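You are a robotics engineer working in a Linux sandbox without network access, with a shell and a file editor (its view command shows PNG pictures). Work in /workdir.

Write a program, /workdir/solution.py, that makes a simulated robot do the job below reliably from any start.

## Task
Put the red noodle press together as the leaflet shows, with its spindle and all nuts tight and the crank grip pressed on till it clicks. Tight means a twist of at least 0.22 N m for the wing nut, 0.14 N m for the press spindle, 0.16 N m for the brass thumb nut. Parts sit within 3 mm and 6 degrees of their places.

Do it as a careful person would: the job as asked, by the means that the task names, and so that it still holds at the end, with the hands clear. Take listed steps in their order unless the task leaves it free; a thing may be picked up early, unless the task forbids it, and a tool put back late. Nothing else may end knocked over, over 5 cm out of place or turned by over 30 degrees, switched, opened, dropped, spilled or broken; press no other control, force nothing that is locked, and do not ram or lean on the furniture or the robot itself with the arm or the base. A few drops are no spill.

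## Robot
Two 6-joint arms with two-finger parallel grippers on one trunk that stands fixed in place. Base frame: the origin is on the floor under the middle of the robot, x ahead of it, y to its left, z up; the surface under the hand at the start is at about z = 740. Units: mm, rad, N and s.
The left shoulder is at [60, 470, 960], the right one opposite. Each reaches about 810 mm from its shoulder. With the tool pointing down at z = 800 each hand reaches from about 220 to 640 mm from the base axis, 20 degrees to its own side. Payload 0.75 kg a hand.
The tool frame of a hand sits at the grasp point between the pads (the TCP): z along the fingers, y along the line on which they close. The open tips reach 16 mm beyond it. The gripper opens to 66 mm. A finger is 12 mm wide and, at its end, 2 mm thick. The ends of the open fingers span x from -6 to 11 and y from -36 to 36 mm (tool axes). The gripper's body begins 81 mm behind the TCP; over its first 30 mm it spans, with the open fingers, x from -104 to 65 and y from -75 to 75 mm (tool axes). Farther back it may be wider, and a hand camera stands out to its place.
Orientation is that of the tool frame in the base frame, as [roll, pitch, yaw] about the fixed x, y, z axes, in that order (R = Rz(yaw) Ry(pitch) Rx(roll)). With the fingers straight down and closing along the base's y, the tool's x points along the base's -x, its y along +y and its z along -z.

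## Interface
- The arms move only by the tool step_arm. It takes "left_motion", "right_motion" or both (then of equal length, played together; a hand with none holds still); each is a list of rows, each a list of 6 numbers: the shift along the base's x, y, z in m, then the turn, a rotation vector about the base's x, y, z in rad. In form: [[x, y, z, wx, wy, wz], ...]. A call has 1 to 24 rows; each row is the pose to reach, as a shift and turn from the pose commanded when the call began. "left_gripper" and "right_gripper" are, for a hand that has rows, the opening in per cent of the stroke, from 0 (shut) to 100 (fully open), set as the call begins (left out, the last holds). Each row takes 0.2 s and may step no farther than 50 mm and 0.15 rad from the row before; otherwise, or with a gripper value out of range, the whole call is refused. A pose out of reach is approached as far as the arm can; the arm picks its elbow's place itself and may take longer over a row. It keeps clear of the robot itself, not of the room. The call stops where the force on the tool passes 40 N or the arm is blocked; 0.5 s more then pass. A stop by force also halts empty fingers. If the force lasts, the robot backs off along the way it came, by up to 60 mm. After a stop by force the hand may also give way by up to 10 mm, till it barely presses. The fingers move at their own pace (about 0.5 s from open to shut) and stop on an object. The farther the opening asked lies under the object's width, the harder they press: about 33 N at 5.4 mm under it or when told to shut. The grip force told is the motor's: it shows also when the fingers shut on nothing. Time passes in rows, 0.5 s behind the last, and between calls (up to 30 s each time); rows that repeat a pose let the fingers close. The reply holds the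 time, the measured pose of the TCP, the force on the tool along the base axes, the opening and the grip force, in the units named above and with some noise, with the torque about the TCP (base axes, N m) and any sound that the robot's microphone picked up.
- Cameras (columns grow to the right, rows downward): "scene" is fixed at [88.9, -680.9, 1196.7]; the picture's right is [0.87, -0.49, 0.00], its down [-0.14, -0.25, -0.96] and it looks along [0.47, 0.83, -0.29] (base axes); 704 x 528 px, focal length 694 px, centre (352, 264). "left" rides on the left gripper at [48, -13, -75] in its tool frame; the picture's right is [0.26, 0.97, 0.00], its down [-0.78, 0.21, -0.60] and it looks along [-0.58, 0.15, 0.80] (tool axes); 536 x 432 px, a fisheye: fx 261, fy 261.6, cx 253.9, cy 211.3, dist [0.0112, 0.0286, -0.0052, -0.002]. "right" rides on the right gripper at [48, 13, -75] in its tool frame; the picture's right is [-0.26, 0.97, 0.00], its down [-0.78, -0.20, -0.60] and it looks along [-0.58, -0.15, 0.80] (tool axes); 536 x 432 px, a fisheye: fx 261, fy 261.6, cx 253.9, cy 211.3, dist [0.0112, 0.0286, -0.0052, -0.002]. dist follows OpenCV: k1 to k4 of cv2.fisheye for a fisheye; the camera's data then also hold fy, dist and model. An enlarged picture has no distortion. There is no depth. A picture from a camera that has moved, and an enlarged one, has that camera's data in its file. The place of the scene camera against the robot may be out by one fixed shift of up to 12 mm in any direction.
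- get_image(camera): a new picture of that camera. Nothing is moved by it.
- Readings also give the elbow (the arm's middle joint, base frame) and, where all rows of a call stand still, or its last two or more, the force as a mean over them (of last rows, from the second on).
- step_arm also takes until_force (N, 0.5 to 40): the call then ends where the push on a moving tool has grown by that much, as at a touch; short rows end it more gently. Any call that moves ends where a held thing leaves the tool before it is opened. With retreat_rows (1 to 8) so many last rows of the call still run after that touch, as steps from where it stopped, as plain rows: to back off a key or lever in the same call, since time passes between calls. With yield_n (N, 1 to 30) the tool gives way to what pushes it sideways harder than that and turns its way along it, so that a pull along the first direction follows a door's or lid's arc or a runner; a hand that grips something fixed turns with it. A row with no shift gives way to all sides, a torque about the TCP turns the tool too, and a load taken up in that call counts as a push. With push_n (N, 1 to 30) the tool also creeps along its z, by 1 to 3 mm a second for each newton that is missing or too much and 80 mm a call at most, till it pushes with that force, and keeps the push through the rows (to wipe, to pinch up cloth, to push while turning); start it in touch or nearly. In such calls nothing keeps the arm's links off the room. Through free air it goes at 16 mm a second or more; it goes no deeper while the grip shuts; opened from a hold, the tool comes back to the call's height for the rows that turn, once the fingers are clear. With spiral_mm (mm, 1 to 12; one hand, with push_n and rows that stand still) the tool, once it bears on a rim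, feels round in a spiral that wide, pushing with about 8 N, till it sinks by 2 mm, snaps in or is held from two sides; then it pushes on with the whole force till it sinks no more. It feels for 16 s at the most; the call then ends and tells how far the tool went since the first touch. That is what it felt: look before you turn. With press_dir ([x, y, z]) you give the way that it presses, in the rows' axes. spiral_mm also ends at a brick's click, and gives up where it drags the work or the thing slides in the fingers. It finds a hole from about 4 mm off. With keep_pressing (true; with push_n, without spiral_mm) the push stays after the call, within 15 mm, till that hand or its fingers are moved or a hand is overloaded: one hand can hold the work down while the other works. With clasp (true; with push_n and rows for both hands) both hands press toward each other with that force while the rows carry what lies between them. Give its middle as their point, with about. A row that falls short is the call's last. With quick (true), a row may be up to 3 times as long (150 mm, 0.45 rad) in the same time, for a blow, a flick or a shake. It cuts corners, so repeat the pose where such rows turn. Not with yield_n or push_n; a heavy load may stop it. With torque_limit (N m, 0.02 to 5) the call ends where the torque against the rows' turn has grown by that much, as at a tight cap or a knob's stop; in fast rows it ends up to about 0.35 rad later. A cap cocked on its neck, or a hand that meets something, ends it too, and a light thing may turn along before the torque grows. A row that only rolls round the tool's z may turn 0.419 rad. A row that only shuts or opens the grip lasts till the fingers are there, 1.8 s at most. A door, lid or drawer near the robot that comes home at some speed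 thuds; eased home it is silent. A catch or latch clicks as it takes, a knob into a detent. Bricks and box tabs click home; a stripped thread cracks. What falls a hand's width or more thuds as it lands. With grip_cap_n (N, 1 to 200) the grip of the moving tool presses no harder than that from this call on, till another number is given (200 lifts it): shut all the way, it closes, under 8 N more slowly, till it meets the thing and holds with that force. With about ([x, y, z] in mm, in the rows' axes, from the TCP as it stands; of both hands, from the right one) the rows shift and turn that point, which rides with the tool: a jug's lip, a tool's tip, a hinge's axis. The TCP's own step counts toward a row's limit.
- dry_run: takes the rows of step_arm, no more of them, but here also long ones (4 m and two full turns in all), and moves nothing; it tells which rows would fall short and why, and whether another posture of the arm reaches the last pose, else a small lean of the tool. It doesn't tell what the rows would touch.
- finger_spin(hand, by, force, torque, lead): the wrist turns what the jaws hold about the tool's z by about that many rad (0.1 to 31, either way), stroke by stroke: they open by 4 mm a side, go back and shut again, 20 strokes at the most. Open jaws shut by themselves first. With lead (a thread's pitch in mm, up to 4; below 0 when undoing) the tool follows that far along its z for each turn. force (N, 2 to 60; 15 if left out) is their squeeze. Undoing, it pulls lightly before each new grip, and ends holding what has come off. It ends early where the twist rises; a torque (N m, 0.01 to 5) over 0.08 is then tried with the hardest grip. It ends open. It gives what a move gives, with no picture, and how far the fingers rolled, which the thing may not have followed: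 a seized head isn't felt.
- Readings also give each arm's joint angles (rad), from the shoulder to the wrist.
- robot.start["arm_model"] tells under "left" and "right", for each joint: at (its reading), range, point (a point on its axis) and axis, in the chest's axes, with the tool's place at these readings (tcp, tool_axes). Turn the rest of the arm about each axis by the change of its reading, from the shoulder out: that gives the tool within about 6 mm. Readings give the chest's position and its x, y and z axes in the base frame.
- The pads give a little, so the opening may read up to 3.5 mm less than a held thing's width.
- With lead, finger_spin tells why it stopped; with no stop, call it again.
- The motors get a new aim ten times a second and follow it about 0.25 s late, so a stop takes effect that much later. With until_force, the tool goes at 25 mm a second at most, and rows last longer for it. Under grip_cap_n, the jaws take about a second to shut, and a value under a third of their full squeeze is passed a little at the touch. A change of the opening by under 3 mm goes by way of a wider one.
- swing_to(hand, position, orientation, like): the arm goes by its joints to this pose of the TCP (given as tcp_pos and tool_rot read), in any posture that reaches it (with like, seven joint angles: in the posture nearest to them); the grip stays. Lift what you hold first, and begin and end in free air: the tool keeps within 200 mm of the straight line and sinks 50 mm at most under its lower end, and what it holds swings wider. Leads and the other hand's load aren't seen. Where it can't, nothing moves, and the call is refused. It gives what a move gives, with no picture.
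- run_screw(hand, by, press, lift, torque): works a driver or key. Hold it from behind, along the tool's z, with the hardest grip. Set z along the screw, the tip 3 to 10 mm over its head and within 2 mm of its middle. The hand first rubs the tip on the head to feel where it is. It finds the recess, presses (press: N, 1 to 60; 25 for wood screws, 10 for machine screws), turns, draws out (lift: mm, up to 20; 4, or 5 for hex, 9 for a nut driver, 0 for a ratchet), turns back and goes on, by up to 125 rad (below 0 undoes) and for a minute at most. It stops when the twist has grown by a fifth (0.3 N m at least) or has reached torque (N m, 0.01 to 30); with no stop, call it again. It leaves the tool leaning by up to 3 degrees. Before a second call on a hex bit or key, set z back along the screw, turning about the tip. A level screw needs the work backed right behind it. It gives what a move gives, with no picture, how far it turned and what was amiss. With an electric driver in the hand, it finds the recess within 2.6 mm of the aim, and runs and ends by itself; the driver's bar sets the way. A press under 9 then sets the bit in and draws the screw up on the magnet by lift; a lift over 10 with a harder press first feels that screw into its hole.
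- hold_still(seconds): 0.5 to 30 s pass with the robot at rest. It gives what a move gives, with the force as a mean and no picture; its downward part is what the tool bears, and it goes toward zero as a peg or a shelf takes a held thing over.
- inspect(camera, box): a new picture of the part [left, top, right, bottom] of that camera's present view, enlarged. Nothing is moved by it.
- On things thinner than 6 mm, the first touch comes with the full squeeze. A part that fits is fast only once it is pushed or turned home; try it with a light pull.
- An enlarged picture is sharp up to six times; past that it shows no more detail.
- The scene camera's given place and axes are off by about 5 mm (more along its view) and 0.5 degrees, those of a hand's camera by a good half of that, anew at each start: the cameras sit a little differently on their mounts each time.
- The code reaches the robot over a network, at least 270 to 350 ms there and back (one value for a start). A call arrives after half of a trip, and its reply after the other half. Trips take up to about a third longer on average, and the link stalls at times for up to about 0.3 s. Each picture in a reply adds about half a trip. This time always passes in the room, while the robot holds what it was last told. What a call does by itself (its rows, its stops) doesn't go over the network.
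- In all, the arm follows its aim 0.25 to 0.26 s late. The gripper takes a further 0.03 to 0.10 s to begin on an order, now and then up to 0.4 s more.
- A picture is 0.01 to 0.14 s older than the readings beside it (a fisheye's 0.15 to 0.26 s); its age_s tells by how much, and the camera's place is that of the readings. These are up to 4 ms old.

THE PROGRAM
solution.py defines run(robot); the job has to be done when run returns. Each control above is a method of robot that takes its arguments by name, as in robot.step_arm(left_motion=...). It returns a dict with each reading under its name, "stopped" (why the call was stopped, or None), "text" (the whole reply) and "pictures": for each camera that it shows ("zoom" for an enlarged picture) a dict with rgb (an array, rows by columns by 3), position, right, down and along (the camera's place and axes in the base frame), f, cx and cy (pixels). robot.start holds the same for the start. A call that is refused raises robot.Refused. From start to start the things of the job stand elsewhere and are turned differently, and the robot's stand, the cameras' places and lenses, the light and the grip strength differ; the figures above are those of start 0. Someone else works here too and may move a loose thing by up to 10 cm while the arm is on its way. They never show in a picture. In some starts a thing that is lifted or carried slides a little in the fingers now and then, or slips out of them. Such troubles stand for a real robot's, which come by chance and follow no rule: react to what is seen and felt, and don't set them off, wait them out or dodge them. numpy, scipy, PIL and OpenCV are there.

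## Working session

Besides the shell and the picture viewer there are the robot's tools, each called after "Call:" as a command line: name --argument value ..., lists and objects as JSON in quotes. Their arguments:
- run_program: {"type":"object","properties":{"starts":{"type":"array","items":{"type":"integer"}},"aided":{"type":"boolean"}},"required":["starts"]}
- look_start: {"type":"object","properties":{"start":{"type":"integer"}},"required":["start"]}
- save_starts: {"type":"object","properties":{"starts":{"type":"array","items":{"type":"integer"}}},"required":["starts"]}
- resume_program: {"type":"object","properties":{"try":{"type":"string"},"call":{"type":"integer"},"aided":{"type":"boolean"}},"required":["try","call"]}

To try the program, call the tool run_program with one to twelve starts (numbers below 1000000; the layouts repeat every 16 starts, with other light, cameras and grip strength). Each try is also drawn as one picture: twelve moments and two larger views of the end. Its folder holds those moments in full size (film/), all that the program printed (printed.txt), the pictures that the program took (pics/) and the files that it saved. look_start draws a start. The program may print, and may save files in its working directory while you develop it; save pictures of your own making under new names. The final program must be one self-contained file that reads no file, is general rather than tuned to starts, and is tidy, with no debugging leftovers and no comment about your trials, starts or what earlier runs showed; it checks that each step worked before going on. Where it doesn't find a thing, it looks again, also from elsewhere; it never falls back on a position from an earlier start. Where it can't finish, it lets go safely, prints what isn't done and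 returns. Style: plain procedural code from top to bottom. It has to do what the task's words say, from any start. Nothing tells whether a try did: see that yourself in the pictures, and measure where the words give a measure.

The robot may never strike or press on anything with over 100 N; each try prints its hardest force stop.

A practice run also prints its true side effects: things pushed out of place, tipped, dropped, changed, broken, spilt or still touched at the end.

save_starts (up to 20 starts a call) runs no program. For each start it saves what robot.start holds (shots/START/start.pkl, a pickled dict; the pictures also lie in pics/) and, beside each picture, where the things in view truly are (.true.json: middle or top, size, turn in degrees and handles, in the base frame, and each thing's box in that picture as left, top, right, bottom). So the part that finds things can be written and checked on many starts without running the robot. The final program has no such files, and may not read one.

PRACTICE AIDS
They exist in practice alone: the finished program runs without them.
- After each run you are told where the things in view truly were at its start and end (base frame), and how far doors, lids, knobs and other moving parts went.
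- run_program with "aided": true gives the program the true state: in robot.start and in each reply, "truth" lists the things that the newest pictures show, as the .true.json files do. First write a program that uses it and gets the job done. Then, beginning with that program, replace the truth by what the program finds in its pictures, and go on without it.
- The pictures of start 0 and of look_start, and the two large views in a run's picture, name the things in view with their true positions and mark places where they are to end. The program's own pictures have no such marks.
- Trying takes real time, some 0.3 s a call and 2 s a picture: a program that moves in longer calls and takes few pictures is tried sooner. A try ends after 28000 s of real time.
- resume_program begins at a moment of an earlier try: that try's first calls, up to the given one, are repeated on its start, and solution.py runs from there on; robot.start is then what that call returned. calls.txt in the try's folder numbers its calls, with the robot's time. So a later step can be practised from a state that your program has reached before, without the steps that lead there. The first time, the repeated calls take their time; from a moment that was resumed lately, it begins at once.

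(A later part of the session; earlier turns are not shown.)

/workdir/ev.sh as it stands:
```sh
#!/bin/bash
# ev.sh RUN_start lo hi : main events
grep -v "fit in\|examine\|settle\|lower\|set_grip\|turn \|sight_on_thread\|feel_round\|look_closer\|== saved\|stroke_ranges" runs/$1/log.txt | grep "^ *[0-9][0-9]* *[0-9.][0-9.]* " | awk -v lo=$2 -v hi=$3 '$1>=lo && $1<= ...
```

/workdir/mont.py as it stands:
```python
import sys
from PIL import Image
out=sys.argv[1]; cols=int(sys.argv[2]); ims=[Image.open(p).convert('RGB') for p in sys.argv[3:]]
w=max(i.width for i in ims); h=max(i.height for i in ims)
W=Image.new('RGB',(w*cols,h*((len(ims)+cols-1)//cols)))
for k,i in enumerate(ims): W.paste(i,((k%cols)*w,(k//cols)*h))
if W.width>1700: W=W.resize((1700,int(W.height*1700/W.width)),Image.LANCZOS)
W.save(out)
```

```bash
cd /workdir; ls runs/031_start146/fits | tail -22 | tr '\n' ' '; grep "^ *\(39[5-9]\|40[0-9]\) " runs/031_start146/log.txt | cut -c1-200; echo; grep "^ *\(18[5-9]\|19[0-9]\|20[0-9]\|21[0-3]\) " runs/031_start146/log.txt | grep -v "fit in" | cut -c1-200
```

```text
0341_143.jpg 0341_144.jpg 0341_145.jpg 0341_147.jpg 0343_146.jpg 0343_148.jpg 0345_149.jpg 0352_150.jpg 0352_151.jpg 0354_152.jpg 0359_153.jpg 0359_154.jpg 0361_155.jpg 0368_156.jpg 0370_157.jpg 0377_158.jpg 0377_159.jpg 0379_160.jpg 0386_161.jpg 0388_162.jpg 0395_163.jpg 0397_164.jpg  395 1031.8     fit in examine 0.28 [1.7, 0.9, 0.0] [0.0, 0.0, 0.0] sd [0.3, 0.3, 0.0]
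 395 1031.8   follow wing nut 1 shift [2.5, -28.9, 0.0] now [646.0, -69.6, 740.0] [0.0, 0.0, 57.7] handy True
 397 1038.9     fit in sight_load 0.65 [0.6, -0.4, 0.2] [0.2, 0.2, 1.8] sd [0.2, 0.4, 0.1]
 404 1047.3   settle miss 1.64/0.6 F[-7.2, -2.6, -0.4]
 405 1049.1   lower 48.0>36.0 behind 4.1 side [4.2, 0.3] F[3.4, 0.3, 2.1]
 406 1051.0   lower 36.0>22.0 behind 17.8 side [4.5, 4.4] F[-3.2, -2.7, 13.3]
 407 1056.2   feel_round r1.5 behind 17.4 side [3.1, 8.2] F[3.6, 0.2, 10.2]
 408 1061.4   feel_round r3.0 behind 17.3 side [1.6, 10.7] F[1.4, 0.2, 6.2]
 408 1061.4 PRINT wing nut 1: the spindle doesn't go back into its block
 408 1061.4 Traceback (most recent call last):

 185  422.8   follow wing nut 1 shift [-4.3, -9.2, 0.0] now [638.9, 15.5, 740.0] [0.0, 0.0, 47.8] handy False
 187  433.3 PRINT wing nut 1: the spindle sits askew in the fingers
 196  451.8   settle miss 0.56/0.6 F[-0.3, 2.7, -4.7]
 197  453.6   lower 48.0>36.0 behind 1.6 side [-0.2, -1.1] F[-0.3, -0.5, 0.7]
 198  455.4   lower 36.0>22.0 behind 1.9 side [-0.1, -1.8] F[0.7, -2.1, 0.2]
 199  457.3   lower 22.0>8.0 behind 3.5 side [-0.5, -1.8] F[0.1, -0.5, 1.2]
 200  459.1   lower 8.0>-4.0 behind 3.4 side [0.6, -1.1] F[-4.8, 10.2, 3.9]
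 202  463.1 TAKE spindle cost 10.4 right z[0.7, -0.6, -0.5] at [449.8, -123.2, 744.0] [0.0, 0.0, -0.4] to [449.8, -123.2, 744.0] [0.0, 0.0, -0.4] False
 208  494.3   settle miss 0.39/0.9 F[-1.2, -0.4, 2.0]
 209  496.1   set_grip 0 -> 27.0
 210  498.6 PRINT wing nut 1: the spindle has shifted in the fingers
 212  500.0 PRINT wing nut 1: the spindle isn't seen in the fingers
 213  500.0 PRINT wing nut 1: the spindle isn't seen in the fingers
```

```bash
cd /workdir; python3 tq.py spindle 031_start156 | cut -c1-1500; ./ev.sh 031_start156 0 2000 160 | grep -n "PRINT\|spindle"; cat src/k_screw.py
```

```text
031_start156 74 ('l', 140) grip 32.7 idle 0.15+-0.08 / 0.20+-0.08 -0.2:0.24/0.29/27.2 -0.4:0.23/0.28/27.2 -0.3:0.30/0.35/27.2 -0.6:0.33/0.38/27.2 -0.3:0.35/0.39/27.2 -0.5:0.35/0.40/27.2
2:  41  116 TAKE spindle cost 3.6 left z[0,0,-0] at [403,35,744] to [403,35,744] False
18: 205  468 PRINT cross head: the cross head has shifted in the fingers
28: 481 1089 TAKE spindle cost 1.0 left z[0,-0,-0] at [403,35,744] to [462,230,920] True
29: 714 1921 PRINT spindle: the spindle doesn't get tight
30: 719 1933   sight_seated spindle True [-0,-0,-0] lean 0.2 yaw -113.5 
32: 741 1986   sight_seated spindle True [-0,-0,-0] lean 0.4 yaw 64.5 
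41: 927 2381 PRINT The noodle press is put together.
# ---------------------------------------------------------------- screwing
# The arms can't bring a hand straight above the press, so a slanting hand swings round the screw's axis.

SWING_STEP = 5 * DEG
# The twist (N m) to be read on each nut: well over what is asked, as the joints' friction adds about 0.1.
FIRM = {"wing nut": 0.52, "thumb nut": 0.42}


def turning_grip(kind, axis, azimuth, tilt):
    """The tool's pose for a stroke; the fingers reach a little farther than for carrying."""
    ahead = np.stack(np.broadcast_arrays(np.cos(azimuth), np.sin(azimuth), 0), -1)
    return shifted(grip_pose(GRIPS[kind][0], azimuth, tilt), axis + (6 if kind == "wing nut" else 2) * ahead)


def stroke_opening(kind):
    return 50 if kind == "wing nut" else GRIPS[kind][1] + 12


def stroke_ranges(job, name):
    """For each hand that reaches the part, its longest clockwise stroke: (tilt, first azimuth, span)."""
    kind, ranges = kind_of(name), {}
    azimuths = np.arange(0, 2 * np.pi, SWING_STEP)
    ends = [turning_grip(kind, axis, azimuths[:, None], TILTS)
            for axis in (seat_of(job, name)[:3, 3], job["things"][name][:3, 3] + 5 * UP)]
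    ends.append(drawn_back(ends[1]))
    for hand, arm in job["arms"].items():
        stretched = joints_for(arm, np.stack(ends))[..., 2].min(0) < 0.82
        costs = way_costs(job, arm, ends, stroke_opening(kind), bodies_of(job, [name]), np.where(stretched, np.inf, 0))
        room = stroke_room(costs, 28)
        side, tilt = np.unravel_index((room - 6 * (TILTS - GRIPS[kind][3]) ** 2).argmax(), room.shape)
        if room[side, tilt] > 2:
            ranges[hand] = (TILTS[tilt], azimuths[side], room[side, tilt] * SWING_STEP)
    if not ranges:
        raise Setback("no hand can turn the %s" % kind)
    return ranges


def choose_stroke(ranges, wings, snug, busy):
    """The (hand, azimuth, span) that turns the part farthest; pads on the wings' tips hold only a free nut."""
    strokes = []
    for hand, (_, first, span) in ranges.items():
        for delay in np.arange(0, span - 0.1, SWING_STEP):
            lag = 0 if wings is None else (wings - first + delay + 20 * DEG) % np.pi - 20 * DEG
            gain = span - delay - snug * max(22 * DEG - lag, 0)
            penalty = 9 * (lag > 100 * DEG) + snug * 3 * (lag > 65 * DEG or gain < 0.15)
            penalty += (hand != busy) * (0.3 if wings is None else 1.2)
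            strokes.append((gain - penalty, hand, first - delay, span - delay))
    return max(strokes)[1:]


def swing(arm, start, axis, angle, sink):
    """The joints on the tool's way clockwise round an upright axis, sinking as it goes."""
    shares = np.linspace(0, 1, int(abs(angle) / 0.13) + 2)
    return joints_for(arm, np.array([about(axis, -sink * share * UP, -angle * share * UP) @ start for share in shares]))


def turn(job, arm, kind, start, axis, angle, opening=None):
    """Turn what the fingers hold, or will hold when shut; returns the tool's new goal."""
    path = swing(arm, start, axis, angle, THREADS[kind][0] * angle / (2 * np.pi))
    go(job, arm, path[1:], opening, wait=int(opening is not None), since=path[0])
    return tool_at(arm, path[-1])


def reach_round(job, arm, kind, goal, axis):
    """Take the open hand round the part to where the next stroke begins."""
    angle = wrap(yaw_of(goal @ inverse(tool_now(arm))) - 0.3) + 0.3
    path = swing(arm, goal, axis, angle, 0)[::-1]
    raised = joints_for(arm, shifted(tool_at(arm, path), 4 * UP))
    go(job, arm, np.r_[raised[:-1], path[-1:]], stroke_opening(kind), wait=1)


def change_hands(job, before, arm, kind, goal):
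    """Take the hand that was at the part away, and bring this one to the goal."""
    set_grip(job, before, stroke_opening(kind))
    draw_back(job, before)
    travel(job, arm, drawn_back(goal), stroke_opening(kind))
    glide(job, arm, drawn_back(goal, 0.25), 8.0)


def sight_on_thread(job, arm, name, pose):
    """The pose of a part on its thread as this hand's camera shows it."""
    kind = kind_of(name)
    marks = rim_of(kind, pose)
    view = photograph(job, arm, marks[marks[:, 2] > carry(pose, GRIPS[kind][0])[2] - 25], 20)
    screens, pivot = view["fingers"] + press_bodies(job), carry(pose, GRIPS[kind][0])
    likeliest = best_yaw([view], SHAPES[kind], pose, PERIODS[kind], screens)
    results = []
    for trial in likeliest @ turning(2, np.arange(0, PERIODS[kind] - 0.1, np.pi / 6)):
        motion, share, _ = locate(view, [(SHAPES[kind], trial)], pivot, freedom_of(kind, trial, 1.2, 0.003, 0.12), screens)
        results.append((share, motion @ trial))
        if share > 0.53:
            break
    share, pose = max(results, key=lambda result: result[0])
    if share < 0.35:
        raise Setback("the %s isn't seen on its thread" % kind)
    return levelled(pose, GRIPS[kind][0])


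def sight_shank(job, arm, pose, tilt, first, span):
    """The tight spindle's pose, turned as views from all along the hand's stroke show its square shank."""
    views, pivot = [], carry(pose, 105 * UP)
    for azimuth in (first - span, first - span / 2, first):
        reach_round(job, arm, "spindle", turning_grip("spindle", pose[:3, 3], azimuth, tilt), pose[:3, 3])
        view = photograph(job, arm, ball_points(pivot, 32))
        screens = view["fingers"] + press_bodies(job) + [(SHANK, pose)]
        motion = locate(view, [(CORES["spindle"], pose)], pivot, 1.2 * np.eye(6)[:3], screens)[0]
        views.append({**view, "pose": inverse(motion) @ view["pose"]})
    return best_marked(views, SHANK, pose @ turning(2, np.arange(0, 90, 3) * DEG))


def twist_home(job, arm, kind, goal, axis, span):
    """Turn a nut in small steps, while the pads hold it and till it is firm; returns the highest twist felt."""
    count, widest, twists = int(span / (10 * DEG)) + 1, 0, []
    for step in range(count):
        goal = turn(job, arm, kind, goal, axis, span / count, None if step else 0)
        widest, twists = max(widest, arm["opening"]), twists + [arm["moment"][2]]
        if twists[-1] > FIRM[kind] or (30 < widest > arm["opening"] + 1.2 and twists[-1] > 0.2):
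            break
    return max(twists)


def screw_down(job, arm, name):
    """Turn a part that sits on its thread, stroke by stroke, till it is firm or the pads keep slipping round it."""
    kind, pose, ranges = kind_of(name), job["things"][name], stroke_ranges(job, name)
    winged, (pitch, _) = kind == "wing nut", THREADS[kind]
    hand, twists, stance, snug = choose_stroke(ranges, None, False, arm["hand"])[0], [], None, True
    for _ in range(70):
        goal, choices = turning_grip(kind, pose[:3, 3], ranges[hand][1], ranges[hand][0]), ranges
        if hand != stance:
            change_hands(job, arm, job["arms"][hand], kind, goal)
            arm, stance, choices = job["arms"][hand], hand, {hand: ranges[hand]} if stance else ranges
        else:
            reach_round(job, arm, kind, goal, pose[:3, 3])
        pose = job["things"][name] = sight_on_thread(job, arm, name, pose)
        left = (pose - seat_of(job, name))[2, 3]
        snug = kind in FIRM and left < (3.4 if snug else 2.4)
        hand, azimuth, span = choose_stroke(choices, yaw_of(pose) if winged else None, snug and winged, hand)
        if hand != stance:
            continue
        goal = turning_grip(kind, pose[:3, 3], azimuth, ranges[hand][0])
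        if azimuth != ranges[hand][1]:
            reach_round(job, arm, kind, goal, pose[:3, 3])
        if length((tool_now(arm) - goal)[:3, 3]) > 2:
            settle(job, arm, goal, 1.6)
        if snug:
            twists.append(twist_home(job, arm, kind, goal, pose[:3, 3], span))
        else:
            turn(job, arm, kind, goal, pose[:3, 3], span, 0)
            twists.append(arm["moment"][2])
        idle = min(np.median(twists[:-3]), 0.15) if len(twists) > 7 else 0.08
        slipping = not winged and len(twists) > 2 and min(twists[-3:]) > idle + (0.22 if snug else 0.13)
        if left < 3.5 and (slipping or (snug and twists[-1] > FIRM[kind])):
            break
        pose = shifted(pose, -min(pitch * span / (2 * np.pi), max(left, 0)) * UP)
    else:
        raise Setback("the %s doesn't get tight" % kind)
    set_grip(job, arm, stroke_opening(kind))
    job["things"][name] = (sight_shank(job, arm, pose, *ranges[hand]) if kind == "spindle"
                           else sight_on_thread(job, arm, name, pose))
    draw_back(job, arm)


def start_thread(job, arm, goal):
    """Give the held part its first turn under a light push, and leave it on its thread."""
    name, held = arm["load"]
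    kind, axis, start = kind_of(name), (goal @ held)[:3, 3], shifted(goal, -4 * UP)
    path = swing(arm, start, axis, 2.0, 0)
    free = in_range(path) & (path[:, 2] > 0.8) & (clearance(job, arm, path, GRIPS[kind][1], bodies_of(job)) > 1)
    free &= joints_for(arm, drawn_back(tool_at(arm, path)))[:, 2] > 0.7
    span = 2.0 * (np.cumprod(free[1:]).sum()) / (len(path) - 1)
    job["things"][name], arm["load"] = upright(*axis, yaw_of(goal @ held) - span), None
    if span:
        turn(job, arm, kind, start, axis, span)
```

```bash
cd /workdir; grep "^ *[0-9][0-9]* " runs/031_start156/log.txt | awk '$1>=500 && $1<=745' | grep "sight_on_thread\|turn \|PRINT" | cut -c1-150 | awk 'NR%2==1 || NR>110' | tail -70; cat tq.py
```

```text
 656 1701.9     fit in sight_on_thread 0.63 [0.1, 0.2, 0.2] [0.1, 0.1, -2.2] sd [0.2, 0.1, 0.1]
 656 1701.9   sight_on_thread [0.1, 0.6, -0.2] yaw 79
 657 1707.6   turn 140 F[-8.2, 0.5, -0.1] Mz0.28 w27.2 dz2.2 
 659 1712.9     fit in sight_on_thread 0.69 [-0.1, 0.1, 0.0] [0.0, 0.1, 2.3] sd [0.2, 0.1, 0.1]
 659 1712.9   sight_on_thread [-0.0, 0.7, -0.2] yaw 157
 660 1718.8   turn 140 F[-7.2, 2.0, -0.1] Mz0.22 w27.2 dz2.4 
 662 1724.3     fit in sight_on_thread 0.68 [0.1, -0.1, -0.3] [0.0, 0.1, -0.1] sd [0.2, 0.1, 0.1]
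 662 1724.3   sight_on_thread [0.1, 0.6, -0.4] yaw 156
 663 1730.2   turn 140 F[-10.5, 2.2, -0.2] Mz0.20 w27.2 dz2.8 
 665 1735.5     fit in sight_on_thread 0.68 [-0.1, -0.3, 0.3] [0.0, 0.1, 0.2] sd [0.2, 0.1, 0.1]
 665 1735.5   sight_on_thread [0.0, 0.3, -0.2] yaw 157
 666 1741.5   turn 140 F[-7.5, 2.0, 0.6] Mz0.24 w27.2 dz2.9 
 668 1746.7     fit in sight_on_thread 0.68 [-0.1, 0.0, -0.1] [0.0, 0.1, 11.1] sd [0.2, 0.1, 0.1]
 668 1746.7   sight_on_thread [-0.1, 0.3, -0.3] yaw -117
 669 1752.5   turn 140 F[-9.1, 1.6, 0.5] Mz0.20 w27.2 dz2.6 
 671 1757.9     fit in sight_on_thread 0.69 [0.1, 0.4, 0.4] [0.0, 0.1, 3.8] sd [0.2, 0.1, 0.1]
 671 1757.9   sight_on_thread [0.0, 0.7, 0.1] yaw -113
 672 1763.6   turn 140 F[-8.4, 1.3, 0.6] Mz0.21 w27.2 dz2.7 
 674 1768.9     fit in sight_on_thread 0.68 [0.0, -0.2, -0.7] [0.0, 0.1, -0.0] sd [0.2, 0.1, 0.1]
 674 1768.9   sight_on_thread [0.0, 0.6, -0.7] yaw -114
 675 1774.8   turn 140 F[-7.9, 0.7, 0.6] Mz0.20 w27.2 dz2.8 
 677 1780.2     fit in sight_on_thread 0.69 [-0.0, -0.0, 0.6] [-0.0, 0.1, 11.2] sd [0.2, 0.1, 0.1]
 677 1780.2   sight_on_thread [0.0, 0.6, -0.1] yaw -27
 678 1786.2   turn 140 F[-8.0, 1.0, -0.3] Mz0.21 w26.8 dz2.1 
 680 1791.5     fit in sight_on_thread 0.68 [-0.0, -0.0, -0.3] [0.0, 0.1, 3.7] sd [0.2, 0.1, 0.1]
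 680 1791.5   sight_on_thread [-0.0, 0.5, -0.4] yaw -24
 681 1797.6   turn 140 F[-7.7, 1.1, -0.6] Mz0.27 w27.2 dz2.2 
 683 1802.8     fit in sight_on_thread 0.69 [0.1, 0.2, -0.0] [0.0, 0.1, 0.2] sd [0.2, 0.1, 0.1]
 683 1802.8   sight_on_thread [0.1, 0.7, -0.4] yaw -23
 684 1808.7   turn 140 F[-8.9, 2.1, 1.6] Mz0.00 w27.2 dz2.0 
 686 1814.1     fit in sight_on_thread 0.68 [0.2, -0.3, 0.1] [0.0, 0.1, 11.2] sd [0.2, 0.1, 0.1]
 686 1814.1   sight_on_thread [0.2, 0.3, -0.3] yaw 63
 687 1820.3   turn 140 F[-6.1, 0.4, 1.1] Mz0.25 w27.2 dz3.0 
 689 1825.8     fit in sight_on_thread 0.68 [-0.3, 0.3, 0.1] [0.0, 0.1, 3.8] sd [0.2, 0.1, 0.1]
 689 1825.8   sight_on_thread [-0.1, 0.7, -0.3] yaw 67
 690 1831.9   turn 140 F[-7.9, 0.8, -0.5] Mz0.21 w26.8 dz2.5 
 692 1837.4     fit in sight_on_thread 0.69 [0.2, 0.4, -0.2] [0.1, 0.1, 0.3] sd [0.2, 0.1, 0.1]
 692 1837.4   sight_on_thread [0.1, 1.1, -0.5] yaw 67
 693 1843.3   turn 140 F[-6.8, -0.3, -1.1] Mz0.22 w27.2 dz1.9 
 695 1848.8     fit in sight_on_thread 0.68 [0.1, -0.6, -0.2] [0.0, 0.1, -0.3] sd [0.2, 0.1, 0.1]
 695 1848.8   sight_on_thread [0.1, 0.5, -0.8] yaw 66
 696 1854.6   turn 140 F[-10.1, 1.9, 2.7] Mz0.19 w27.2 dz2.8 
 698 1859.9     fit in sight_on_thread 0.68 [-0.1, 0.1, 0.6] [0.0, 0.1, 11.3] sd [0.2, 0.1, 0.1]
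 698 1859.9   sight_on_thread [0.1, 0.6, -0.2] yaw 153
 699 1865.7   turn 140 F[-8.4, 0.9, -0.3] Mz0.23 w27.2 dz2.2 
 701 1871.0     fit in sight_on_thread 0.69 [-0.0, -0.1, -0.1] [0.0, 0.1, 3.7] sd [0.2, 0.1, 0.1]
 701 1871.0   sight_on_thread [0.1, 0.5, -0.3] yaw 156
 702 1876.9   turn 140 F[-6.9, 1.0, 0.9] Mz0.22 w27.2 dz2.4 
 704 1882.2     fit in sight_on_thread 0.69 [-0.1, -0.0, 0.2] [0.0, 0.1, 0.1] sd [0.2, 0.1, 0.1]
 704 1882.2   sight_on_thread [-0.0, 0.5, -0.0] yaw 157
 705 1888.1   turn 140 F[-7.0, 1.0, -0.2] Mz0.15 w27.2 dz1.8 
 707 1893.5     fit in sight_on_thread 0.66 [-0.0, -0.1, -0.2] [0.0, 0.1, 11.0] sd [0.2, 0.1, 0.1]
 707 1893.5   sight_on_thread [-0.0, 0.3, -0.2] yaw -117
 708 1899.3   turn 140 F[-9.4, 1.2, -0.3] Mz0.24 w27.2 dz2.5 
 710 1904.6     fit in sight_on_thread 0.68 [-0.0, 0.1, -0.2] [0.0, 0.1, 3.9] sd [0.2, 0.1, 0.1]
 710 1904.6   sight_on_thread [-0.0, 0.5, -0.4] yaw -114
 711 1910.7   turn 140 F[-8.6, 1.4, 0.2] Mz0.23 w27.2 dz2.6 
 713 1915.9     fit in sight_on_thread 0.68 [0.3, -0.1, 0.1] [0.0, 0.1, -0.1] sd [0.2, 0.1, 0.1]
 713 1915.9   sight_on_thread [0.3, 0.3, -0.3] yaw -114
 714 1921.7   turn 140 F[-10.3, 1.1, 0.7] Mz0.30 w27.2 dz2.5 
 714 1921.7 PRINT spindle: the spindle doesn't get tight
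 724 1942.3     fit in sight_on_thread 0.65 [-0.3, 0.7, 0.4] [0.0, 0.0, 10.8] sd [0.2, 0.1, 0.1]
 724 1942.3   sight_on_thread [-0.2, 0.5, -0.6] yaw -28
 726 1949.4   turn 140 F[-9.3, 2.1, -0.5] Mz0.33 w27.2 dz1.9 
 728 1954.9     fit in sight_on_thread 0.65 [0.2, -0.0, 0.3] [0.0, 0.1, -10.7] sd [0.2, 0.1, 0.1]
 728 1954.9   sight_on_thread [0.1, 0.5, -0.3] yaw -24
 729 1960.7   turn 140 F[-7.5, 1.6, 0.9] Mz0.35 w27.2 dz2.3 
 731 1966.2     fit in sight_on_thread 0.65 [-0.1, -0.1, -0.2] [0.0, 0.1, 10.0] sd [0.2, 0.1, 0.1]
 731 1966.2   sight_on_thread [-0.1, 0.4, -0.5] yaw 61
 732 1972.2   turn 140 F[-9.0, 1.0, 0.6] Mz0.35 w27.2 dz3.0 
"tq.py run kind : per stroke Mz, and torque about the screw axis"
import pickle,sys,re,numpy as np
def strokes(run,kind):
    R={c:(k,r) for c,n,k,r in pickle.load(open('/workdir/runs/%s/trace.pkl'%run,'rb'))['readings']}
    out=[]; name=None; z=None
    for l in open('/workdir/runs/%s/log.txt'%run):
        m=re.search(r'TAKE (\D+?) ?\d? cost.*True',l)
        if m: name=m.group(1).strip()
        m=re.search(r'sight_on_thread \[.*, (\S+)\] yaw (\S+)',l)
        if m: z=float(m.group(1)); yaw=float(m.group(2))
        m=re.search(r'turn (\d+) F',l)
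        if m and name==kind:
            c=int(l.split()[0]); k,r=R[c]; h='left' if 'left_motion' in k else 'right'
            from scipy.spatial.transform import Rotation as Ro
            M=Ro.from_euler('xyz',r[h+'_tool_rot']).as_matrix(); lever=M@np.array([2.6,0,9.0])/1000
            F=np.array(r[h+'_force']); Mz=r[h+'_moment'][2]
            out.append((c,h[0],int(m.group(1)),z,Mz,Mz-np.cross(lever,F)[2],r[h+'_gripper_width'],r[h+'_grip_force']))
    return out
if __name__=='__main__':
  for run in sys.argv[2:]:
    S=strokes(run,sys.argv[1].replace('_',' '))
    if S: print(run,len(S),S[-1][1:3],'grip',S[-1][7],'idle %.2f+-%.2f / %.2f+-%.2f'%(np.mean([s[4] for s in S[1:9]]),np.std([s[4] for s in S[1:9]]),np.mean([s[5] for s in S[1:9]]),np.std([s[5] for s in S[1:9]])),' '.join('%s:%.2f/%.2f/%.1f'%s[3:7] for s in S[-6:]))
```

```bash
cd /workdir; python3 mont.py /tmp/m1.png 3 runs/031_start146/fits/0397_164.jpg runs/031_start146/fits/0190_093.jpg runs/031_start146/fits/0187_091.jpg runs/031_start146/fits/0205_095.jpg runs/031_start146/fits/0212_096.jpg runs/031_start146/fits/0240_120.jpg; ls runs/031_start146/film; grep "^ *\(27[0-9]\|28[0-9]\|30[0-9]\|31[0-9]\|32[0-4]\) " runs/031_start146/log.txt | grep "lower\|feel\|TAKE\|sight_part\|sight_load\|set_grip" | cut -c1-160
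```

```text
00_0s.png
01_26s.png
02_52s.png
03_140s.png
04_184s.png
05_230s.png
06_293s.png
07_371s.png
08_485s.png
09_687s.png
10_858s.png
11_1062s.png
 275  709.3   lower 48.0>36.0 behind 0.1 side [-0.5, -0.2] F[0.4, -0.9, 0.8]
 276  711.2   lower 36.0>22.0 behind 0.7 side [-0.9, -0.3] F[-3.0, -1.8, 2.2]
 277  713.0   lower 22.0>8.0 behind 1.8 side [-0.8, 0.8] F[-5.3, -2.1, 1.0]
 278  714.8   lower 8.0>-4.0 behind 1.6 side [0.8, 0.8] F[-7.2, -2.5, 2.1]
 280  718.3 TAKE spindle cost 11.6 left z[0.8, -0.4, -0.5] at [449.7, -121.9, 744.0] [0.0, 0.0, 74.5] to [449.7, -121.9, 744.0] [0.0, 0.0, 74.5] False
 283  736.0     fit in sight_part 0.63 [0.3, -2.4, -0.2] [0.2, -0.0, -2.9] sd [0.6, 0.2, 0.1]
 287  742.4   set_grip 0 -> 27.0
 301  792.9     fit in sight_load 0.57 [-0.6, -0.1, -0.1] [-0.2, -0.9, 0.4] sd [0.4, 0.1, 0.1]
 308  802.0   lower 48.0>36.0 behind 2.0 side [0.3, -0.2] F[1.3, -1.7, 1.3]
 309  803.9   lower 36.0>22.0 behind 1.0 side [0.2, -0.2] F[0.2, -1.6, 1.5]
 310  805.7   lower 22.0>8.0 behind -0.1 side [-0.1, -0.4] F[-0.9, 1.6, 1.4]
 311  807.5   lower 8.0>-4.0 behind 3.5 side [0.2, -2.0] F[-3.7, 7.9, 3.1]
 313  811.0 TAKE spindle cost 7.8 right z[-0.5, 0.7, -0.5] at [449.9, -123.9, 744.0] [0.0, 0.0, 74.2] to [449.9, -123.9, 744.0] [0.0, 0.0, 74.2] False
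 316  830.7     fit in sight_part 0.64 [0.5, 0.6, -1.1] [0.1, -0.0, -2.5] sd [0.3, 0.5, 0.1]
 321  837.9   set_grip 0 -> 27.0
```

View /tmp/m1.png

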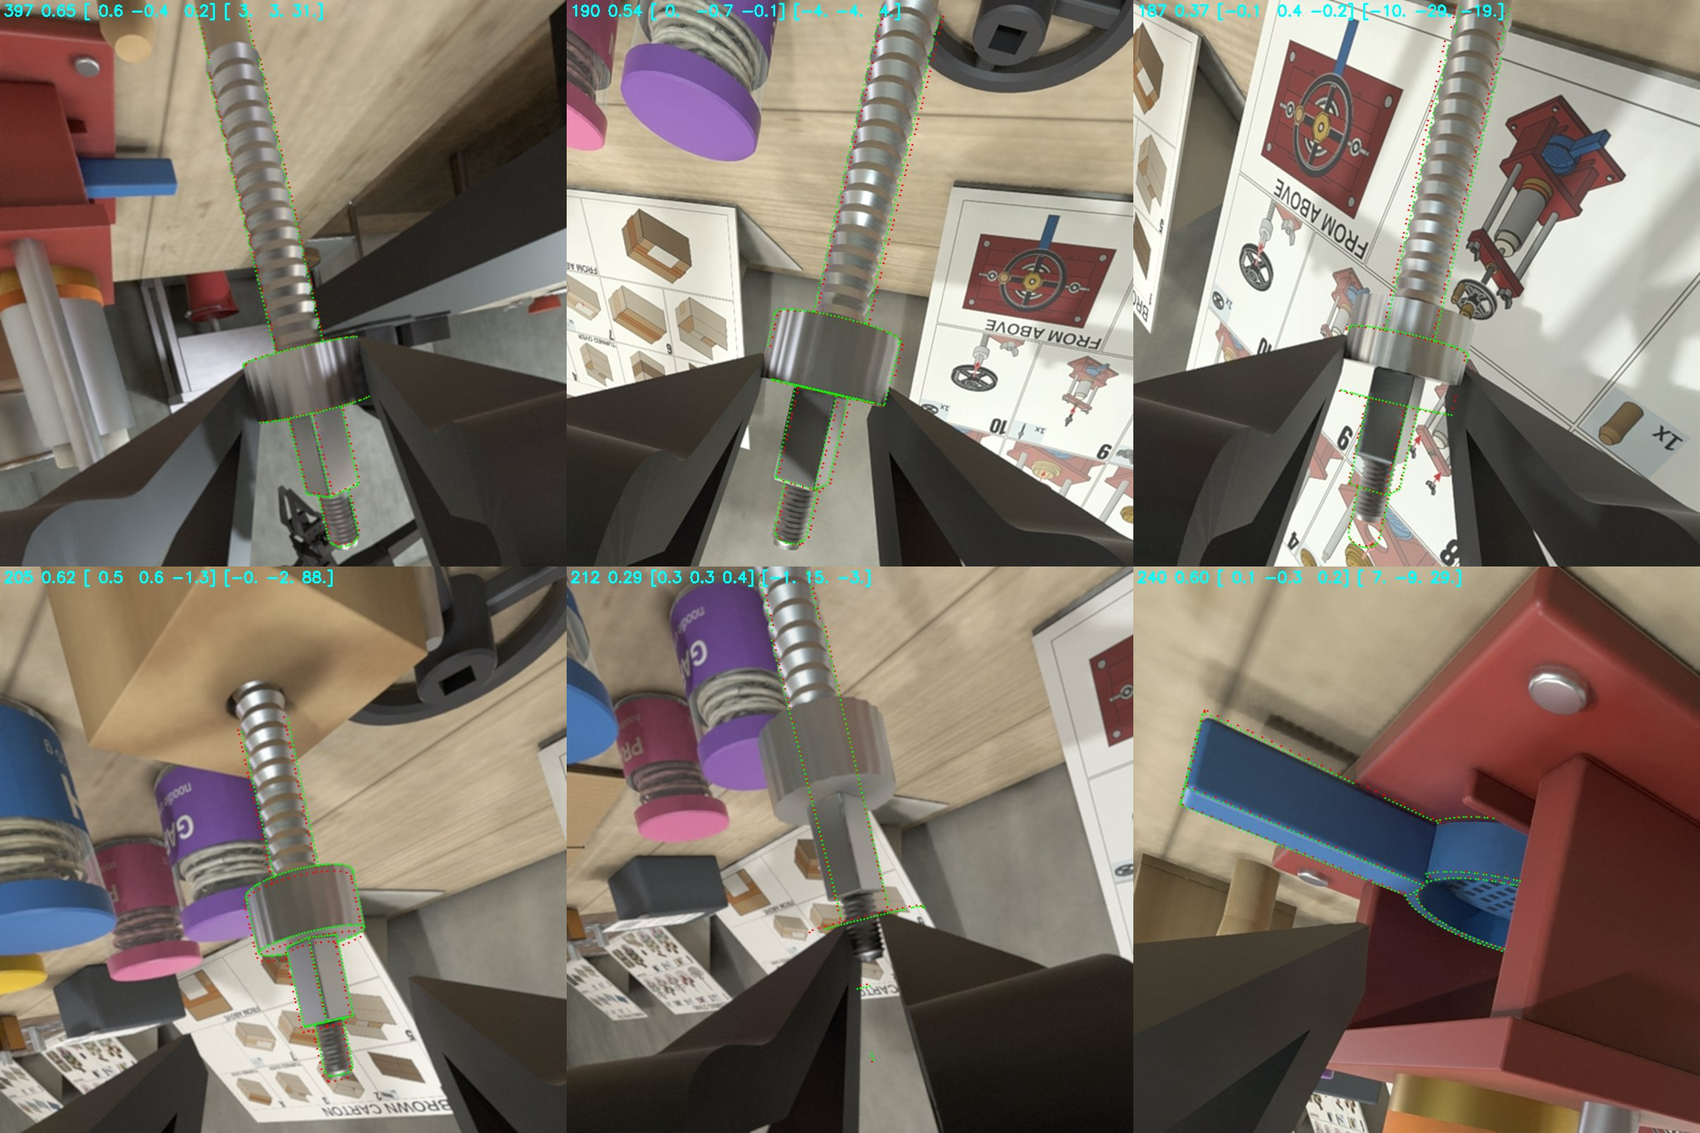

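View /workdir/runs/031_start146/film.png

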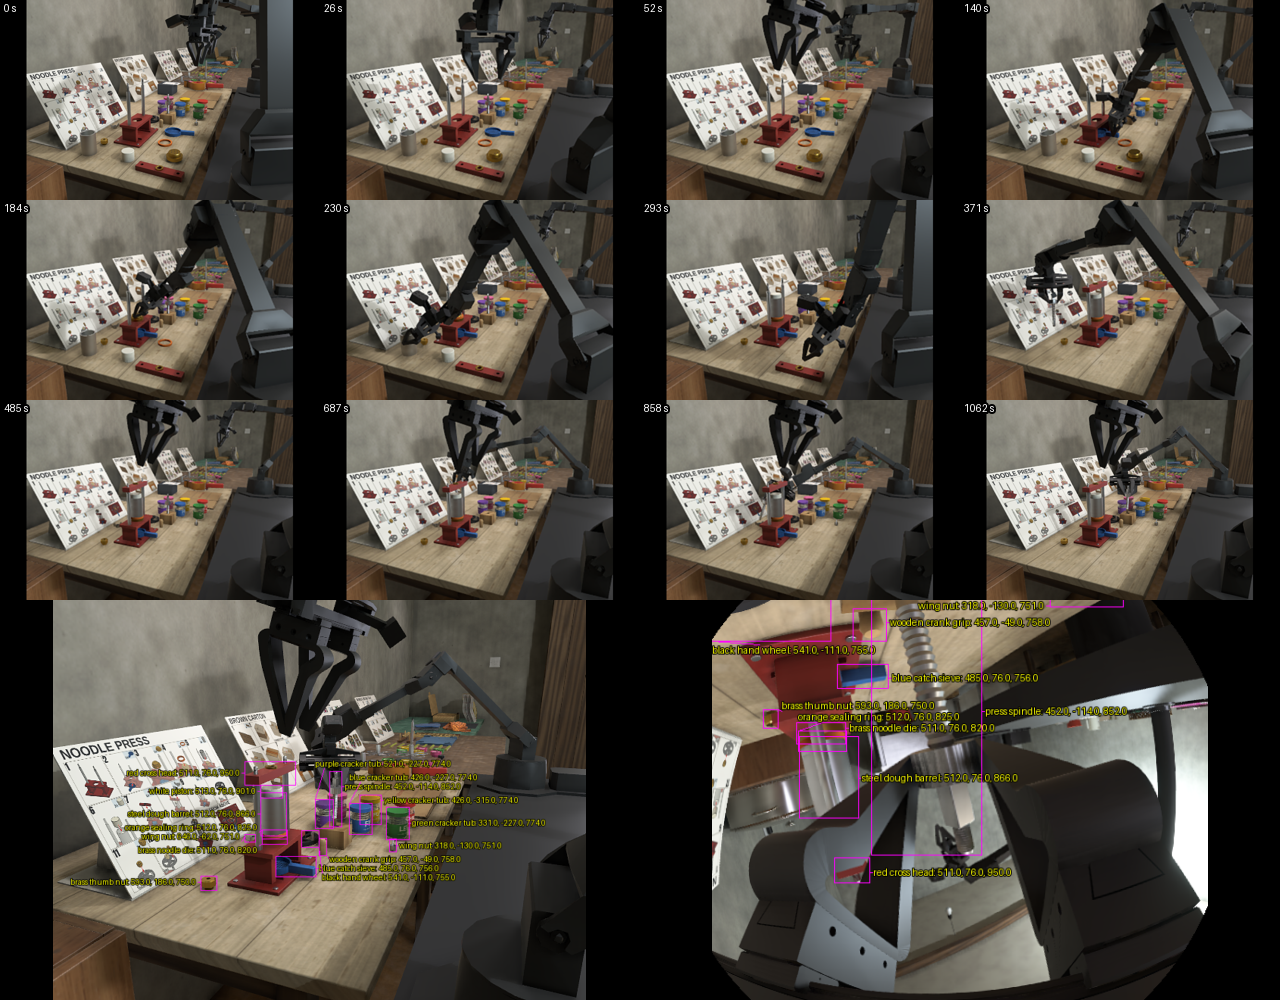

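```bash
cd /workdir; cat src/a_base.py src/b_shapes.py src/c_fit.py
```

```text
"""Assemble the noodle press with two soft arms, guided by their hand cameras.

Lengths are in mm, angles in rad, poses are 4 x 4 matrices.
"""
import cv2
import numpy as np
from scipy.optimize import least_squares
from scipy.sparse.csgraph import dijkstra
from scipy.spatial import ConvexHull
from scipy.spatial.transform import Rotation

TABLE = 740.0
HANDS = ("left", "right")
UP = np.array([0.0, 0.0, 1.0])
DEG = np.pi / 180


# ---------------------------------------------------------------- poses

def frame(position=(0, 0, 0), turn=(0, 0, 0)):
    """The pose with this position and rotation vector."""
    pose = np.eye(4)
    pose[:3, :3] = cv2.Rodrigues(np.array(turn, float))[0]
    pose[:3, 3] = position
    return pose


def upright(x, y, z, yaw=0.0):
    return frame((x, y, z), (0, 0, yaw))


def inverse(pose):
    back = np.eye(4)
    back[:3, :3] = pose[:3, :3].T
    back[:3, 3] = -pose[:3, :3].T @ pose[:3, 3]
    return back


def carry(pose, points):
    return np.asarray(points, float) @ pose[:3, :3].T + pose[:3, 3]


def rotation_vector(pose):
    return Rotation.from_matrix(pose[:3, :3]).as_rotvec()


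def yaw_of(pose):
    return np.arctan2(pose[1, 0] - pose[0, 1], pose[0, 0] + pose[1, 1])


def lean_of(pose):
    return np.arccos(np.clip(pose[2, 2], -1, 1))


def standing(pose):
    return lean_of(pose) < 25 * DEG


def wrap(angle, period=2 * np.pi):
    return (angle + period / 2) % period - period / 2


def about(pivot, shift=(0, 0, 0), turn=(0, 0, 0)):
    """The motion that turns about the pivot and then shifts."""
    motion = frame(turn=turn)
    motion[:3, 3] = np.asarray(pivot) + shift - motion[:3, :3] @ pivot
    return motion


def length(vector):
    return np.linalg.norm(vector, axis=-1)


# ---------------------------------------------------------------- shapes
# A shape holds its edges (points and tangents), its round flanks and bulges, whose outline
# depends on the view, convex solids that hide what lies behind them, and blocks to keep
# clear of (middle, half sizes and the radius by which they are widened sideways).

def shape(*pieces):
    body = {key: [item for piece in pieces for item in piece.get(key, [])]
            for key in ("edges", "flanks", "bulges", "solids", "blocks")}
    if body["blocks"]:
        blocks = np.array(body["blocks"])
        halves = blocks[:, 3:6] + blocks[:, 6:] * (1, 1, 0)
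        body["bounds"] = np.array([(blocks[:, :3] - halves).min(0), (blocks[:, :3] + halves).max(0)])
    return body


def solid(corners):
    planes = ConvexHull(corners).equations
    return planes[np.unique(planes.round(4), axis=0, return_index=True)[1]]


def circle(radius, z, x=0.0, y=0.0, lobes=0.0):
    """A level circle; with lobes its radius swells by that share eight times round."""
    angle = np.linspace(0, 2 * np.pi, int(8 * radius) + 8, endpoint=False)
    ring = radius * (1 + lobes * np.cos(8 * angle)) * np.exp(1j * angle)
    step = (np.roll(ring, -1) - np.roll(ring, 1)) / 2
    return {"edges": [np.c_[x + ring.real, y + ring.imag, z + 0 * angle, step.real, step.imag, 0 * angle]]}


def line(start, end):
    start, end = np.array(start, float), np.array(end, float)
    count = int(length(end - start) + 0.37) + 1
    share = (np.arange(count)[:, None] + 0.5) / count
    return {"edges": [np.c_[start + share * (end - start), np.tile((end - start) / count, (count, 1))]]}


def lathe(profile, x=0.0, y=0.0, rims=None):
    """A turned body from (radius, z) pairs; rims lists the pairs that show as edges."""
    pieces = [circle(*profile[i], x, y) for i in (range(len(profile)) if rims is None else rims)]
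    ring = np.exp(2j * np.pi * np.arange(16) / 16)
    for (r0, z0), (r1, z1) in zip(profile, profile[1:]):
        if z1 > z0:
            corners = [(x + r * c.real, y + r * c.imag, z) for r, z in ((r0, z0), (r1, z1)) for c in ring]
            pieces.append({"flanks": [(x, y, r0, z0, r1, z1)], "solids": [solid(corners)],
                           "blocks": [(x, y, (z0 + z1) / 2, 0, 0, (z1 - z0) / 2, max(r0, r1))]})
    return shape(*pieces)


def prism(outline, z0, z1, pose=np.eye(4)):
    low, high = (carry(pose, [(x, y, z) for x, y in outline]) for z in (z0, z1))
    lines = [line(a, b) for ring in (low, high) for a, b in zip(ring, np.roll(ring, 1, 0))]
    lines += [line(a, b) for a, b in zip(low, high)]
    corners = np.r_[low, high]
    block = np.r_[(corners.max(0) + corners.min(0)) / 2, np.ptp(corners, axis=0) / 2, 0]
    return shape({"solids": [solid(corners)], "blocks": [block]}, *lines)


def hoop(inner, outer, z0, z1):
    """A flat ring, open in the middle."""
    turns = np.exp(2j * np.pi * np.arange(17) / 16)
    sectors = [solid([(r * c.real, r * c.imag, z) for r in (inner + 0.6, outer) for c in pair for z in (z0, z1)])
               for pair in zip(turns, turns[1:])]
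    return shape({**lathe([(outer, z0), (outer, z1)]), "solids": sectors}, circle(inner, z0), circle(inner, z1))


def skin(body):
    """Points all over a shape: on its edges, and on rings round its long flanks."""
    rings = [circle(max(r0, r1), z, x, y)["edges"][0][::2]
             for x, y, r0, z0, r1, z1 in body["flanks"] for z in np.arange(z0 + 10, z1 - 5, 10)]
    return np.concatenate(body["edges"] + rings)[::7, :3]


def box(x0, x1, y0, y1, z0, z1):
    return prism([(x0, y0), (x1, y0), (x1, y1), (x0, y1)], z0, z1)


# ---------------------------------------------------------------- fitting shapes to pictures

def prepare(picture):
    """Add the camera's pose and the colour gradients to a picture."""
    view = dict(picture)
    view["pose"] = np.eye(4)
    view["pose"][:3, :3] = Rotation.from_matrix(np.c_[view["right"], view["down"], view["along"]]).as_matrix()
    view["pose"][:3, 3] = view["position"]
    view["tone"] = cv2.GaussianBlur(view["rgb"].astype(np.float32) + 25, (0, 0), 0.9)
    return view


def project(view, points):
    x, y, z = np.moveaxis(carry(inverse(view["pose"]), points), -1, 0)
    if view.get("model") == "fisheye":
        radius = np.hypot(x, y) + 1e-9
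        angle = np.arctan2(radius, z)
        scale = angle * np.polyval(np.r_[view["dist"][::-1], 1], np.minimum(angle, 1.5) ** 2) / radius
    else:
        scale = 1 / np.maximum(z, 1e-3)
    return np.stack([view["cx"] - 0.5 + view["f"] * x * scale,
                     view["cy"] - 0.5 + view.get("fy", view["f"]) * y * scale], -1)


def hidden(eye, points, bodies):
    """Which points lie behind any of the bodies (shape, pose), seen from the eye."""
    result = np.zeros(len(points), bool)
    for body, pose in bodies:
        local, source = carry(inverse(pose), points), carry(inverse(pose), eye)
        for planes in body["solids"]:
            near = local @ planes[:, :3].T + planes[:, 3] + 0.15
            far = source @ planes[:, :3].T + planes[:, 3] + 0.15
            crossing = near / np.where(near == far, 1e-9, near - far)
            enter = np.where(near > 0, np.where(far < 0, crossing, 2), 0).max(1)
            leave = np.where((near <= 0) & (far > 0), crossing, 1).min(1)
            result |= enter < leave
    return result


def outline(body, eye):
    """Edge points and tangents of a shape for an eye given in its own frame."""
    edges = list(body["edges"])
    for x, y, r0, z0, r1, z1 in body["flanks"]:
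        towards = complex(eye[0] - x, eye[1] - y)
        cos = (r0 + (r1 - r0) / (z1 - z0) * (eye[2] - z0)) / (abs(towards) + 1e-9)
        if abs(cos) < 1:
            for side in (1, -1):
                out = np.exp(1j * (np.angle(towards) + side * np.arccos(cos)))
                edges += line((x + r0 * out.real, y + r0 * out.imag, z0),
                              (x + r1 * out.real, y + r1 * out.imag, z1))["edges"]
    for radius, z, flares in body["bulges"]:
        ring = circle(radius, z)["edges"][0]
        sight = eye - ring[:, :3]
        below, above = (ring[:, :2] * sight[:, :2]).sum(1) / radius > np.outer(flares, sight[:, 2])
        edges.append(ring[below != above])
    edges = np.concatenate(edges)
    return edges[:, :3], edges[:, 3:]


def visible_edges(view, bodies, others=(), count=500):
    """About count evenly spread points on the visible edges of the bodies, with their tangents."""
    eye = view["pose"][:3, 3]
    found = []
    for body, pose in bodies:
        points, tangents = outline(body, carry(inverse(pose), eye))
        found.append(np.c_[carry(pose, points), tangents @ pose[:3, :3].T])
    points, tangents = np.hsplit(np.concatenate(found), 2)
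    pixels = project(view, points)
    inside = np.all((pixels > 4) & (pixels < np.array(view["tone"].shape[1::-1]) - 5), axis=1)
    travel = np.cumsum(length(project(view, points + tangents) - pixels) * inside)
    spacing = max(travel[-1] / (2 * count), 2.0)
    chosen = np.flatnonzero(np.diff(travel // spacing, prepend=0) > 0)
    chosen = chosen[~hidden(eye, points[chosen], list(bodies) + list(others))]
    return points[chosen], tangents[chosen]


def image_normals(view, points, tangents):
    pixels = project(view, points)
    along = project(view, points + 0.1 * tangents) - pixels
    along /= length(along)[:, None] + 1e-12
    return pixels, along[:, ::-1] * (1, -1)


def edge_peaks(view, pixels, normals, reach):
    """Offsets and strengths of the colour steps along each normal."""
    steps = np.arange(-reach - 2, reach + 3)
    profile = 0
    for aside in (-2, 0, 2):
        spots = pixels[:, None] + steps[:, None] * normals[:, None] + aside * (normals[:, None, ::-1] * (1, -1))
        profile = profile + cv2.remap(view["tone"], spots.astype(np.float32), None, cv2.INTER_LINEAR,
                                      borderMode=cv2.BORDER_REPLICATE)
    change = (profile[:, 2:] - profile[:, :-2]) / 2
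    slope = length(change)
    before, here, after = slope[:, :-2], slope[:, 1:-1], slope[:, 2:]
    contrast = length(change[:, 1:-1] / profile[:, 2:-2])
    peak = (here >= before) & (here > after) & (contrast > 0.012)
    offsets = steps[2:-2] + 0.5 * (before - after) / np.where(peak, before - 2 * here + after, 1)
    return offsets, peak * contrast / (contrast + 0.04)


def fit(view, bodies, pivot, freedom, others=(), reaches=(10, 5, 3), start=None):
    """Move the bodies together till their edges lie on those of the picture.

    Each row of freedom is one standard deviation of a possible (shift, turn) about the pivot.
    Returns the motion, the share of edge points that found an edge, and the covariance of
    the shift and turn.
    """
    amounts = np.zeros(len(freedom)) if start is None else np.array(start, float)
    share, information = 0.0, np.eye(len(freedom))

    def motion_of(values):
        return about(pivot, *np.split(values @ freedom, 2))

    for reach in reaches:
        motion = motion_of(amounts)
        points, tangents = visible_edges(view, [(body, motion @ pose) for body, pose in bodies], others)
        if len(points) < 12:
            return motion, 0.0, freedom.T @ freedom
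        pixels, normals = image_normals(view, points, tangents)
        offsets, strength = edge_peaks(view, pixels, normals, reach)
        points = carry(inverse(motion), points)
        slopes = np.stack([((project(view, carry(motion_of(amounts + 1e-3 * unit), points)) - pixels) * normals).sum(1)
                           for unit in np.eye(len(freedom))], 1) * 1e3
        rows, change = np.arange(len(points)), np.zeros(len(freedom))
        for width in np.geomspace(0.6 * reach, max(0.25 * reach, 0.9), 6):
            gaps = offsets - (slopes @ change)[:, None]
            liking = strength * np.exp(-0.5 * (gaps / width) ** 2)
            best = liking.argmax(1)
            weights = liking[rows, best] / (3 * width) ** 2
            information = slopes.T @ (slopes * weights[:, None]) + np.eye(len(freedom))
            change = np.linalg.solve(information, slopes.T @ (weights * offsets[rows, best]) - amounts)
        amounts += change
        share = (strength * np.exp(-0.5 * ((offsets - (slopes @ change)[:, None]) / 1.2) ** 2)).max(1).mean()
    return motion_of(amounts), share, freedom.T @ np.linalg.inv(information) @ freedom


def edge_field(view, shrink):
    """How strongly each pixel of the shrunk picture is an edge, for 12 directions of the normal."""
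    key = ("field", shrink)
    if key not in view:
        tone = cv2.resize(np.log(view["tone"]), None, fx=1 / shrink, fy=1 / shrink, interpolation=cv2.INTER_AREA)
        gx, gy = (cv2.Sobel(tone, cv2.CV_32F, *order, scale=1 / 8) for order in ((1, 0), (0, 1)))
        xx, yy, xy = (gx * gx).sum(2), (gy * gy).sum(2), (gx * gy).sum(2)
        power = np.sqrt(xx + yy)
        power = power / (power + 0.04) / (xx + yy + 1e-9)
        angles = np.arange(12, dtype=np.float32) * np.float32(np.pi / 6)
        view[key] = np.stack([power * ((xx - yy) * np.cos(a) + 2 * xy * np.sin(a)) for a in angles])
    return view[key]


def edge_scores(view, pixels, normals, shrink):
    """Mean agreement of the picture's edges with sets of pixels (..., point, 2) and their normals."""
    field = edge_field(view, shrink)
    bins = np.rint(np.arctan2(normals[..., 1], normals[..., 0]) * 12 / np.pi).astype(int) % 12
    column, row = np.moveaxis(((pixels + 0.5) / shrink).astype(int), -1, 0)
    inside = (column >= 0) & (column < field.shape[2]) & (row >= 0) & (row < field.shape[1])
    return (field[bins, row * inside, column * inside] * inside).mean(-1)


def locate(view, bodies, pivot, freedom, others=(), tries=3):
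    """Like fit, but first searches the whole range that the freedom allows."""
    points, tangents = visible_edges(view, bodies, others, count=160)
    if len(points) < 12:
        return np.eye(4), 0.0, freedom.T @ freedom
    pixels, normals = image_normals(view, points, tangents)
    flow = np.stack([project(view, carry(about(pivot, *np.split(1e-3 * row, 2)), points)) - pixels
                     for row in freedom]) * 1e3
    modes, spread, _ = np.linalg.svd((flow * normals).sum(2) / np.sqrt(len(points)), full_matrices=False)
    for shrink in (2, 3, 4, 6, 8, 12):
        halves = np.floor(2.5 * spread / (0.8 * shrink)).astype(int)
        if np.prod(2 * halves + 1.0) < 25000:
            break
    grid = np.stack(np.meshgrid(*[np.arange(-n, n + 1) * 0.8 * shrink / (s + 1e-9)
                                  for n, s in zip(halves, spread)]), -1).reshape(-1, len(spread))
    grid = grid[length(grid) < 3.2]
    moved = pixels + np.tensordot(grid @ modes.T, flow, 1)
    scores = edge_scores(view, moved, normals, shrink) - 0.004 * length(grid) ** 2
    results = []
    for _ in range(tries):
        best = scores.argmax()
        if np.isinf(scores[best]):
            break
        results.append(fit(view, bodies, pivot, freedom, others, (2 * shrink + 2, shrink + 2, 3), modes @ grid[best]))
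        scores[length((grid - grid[best]) * spread) < 2 * shrink] = -np.inf
    return max(results, key=lambda result: result[1])
```

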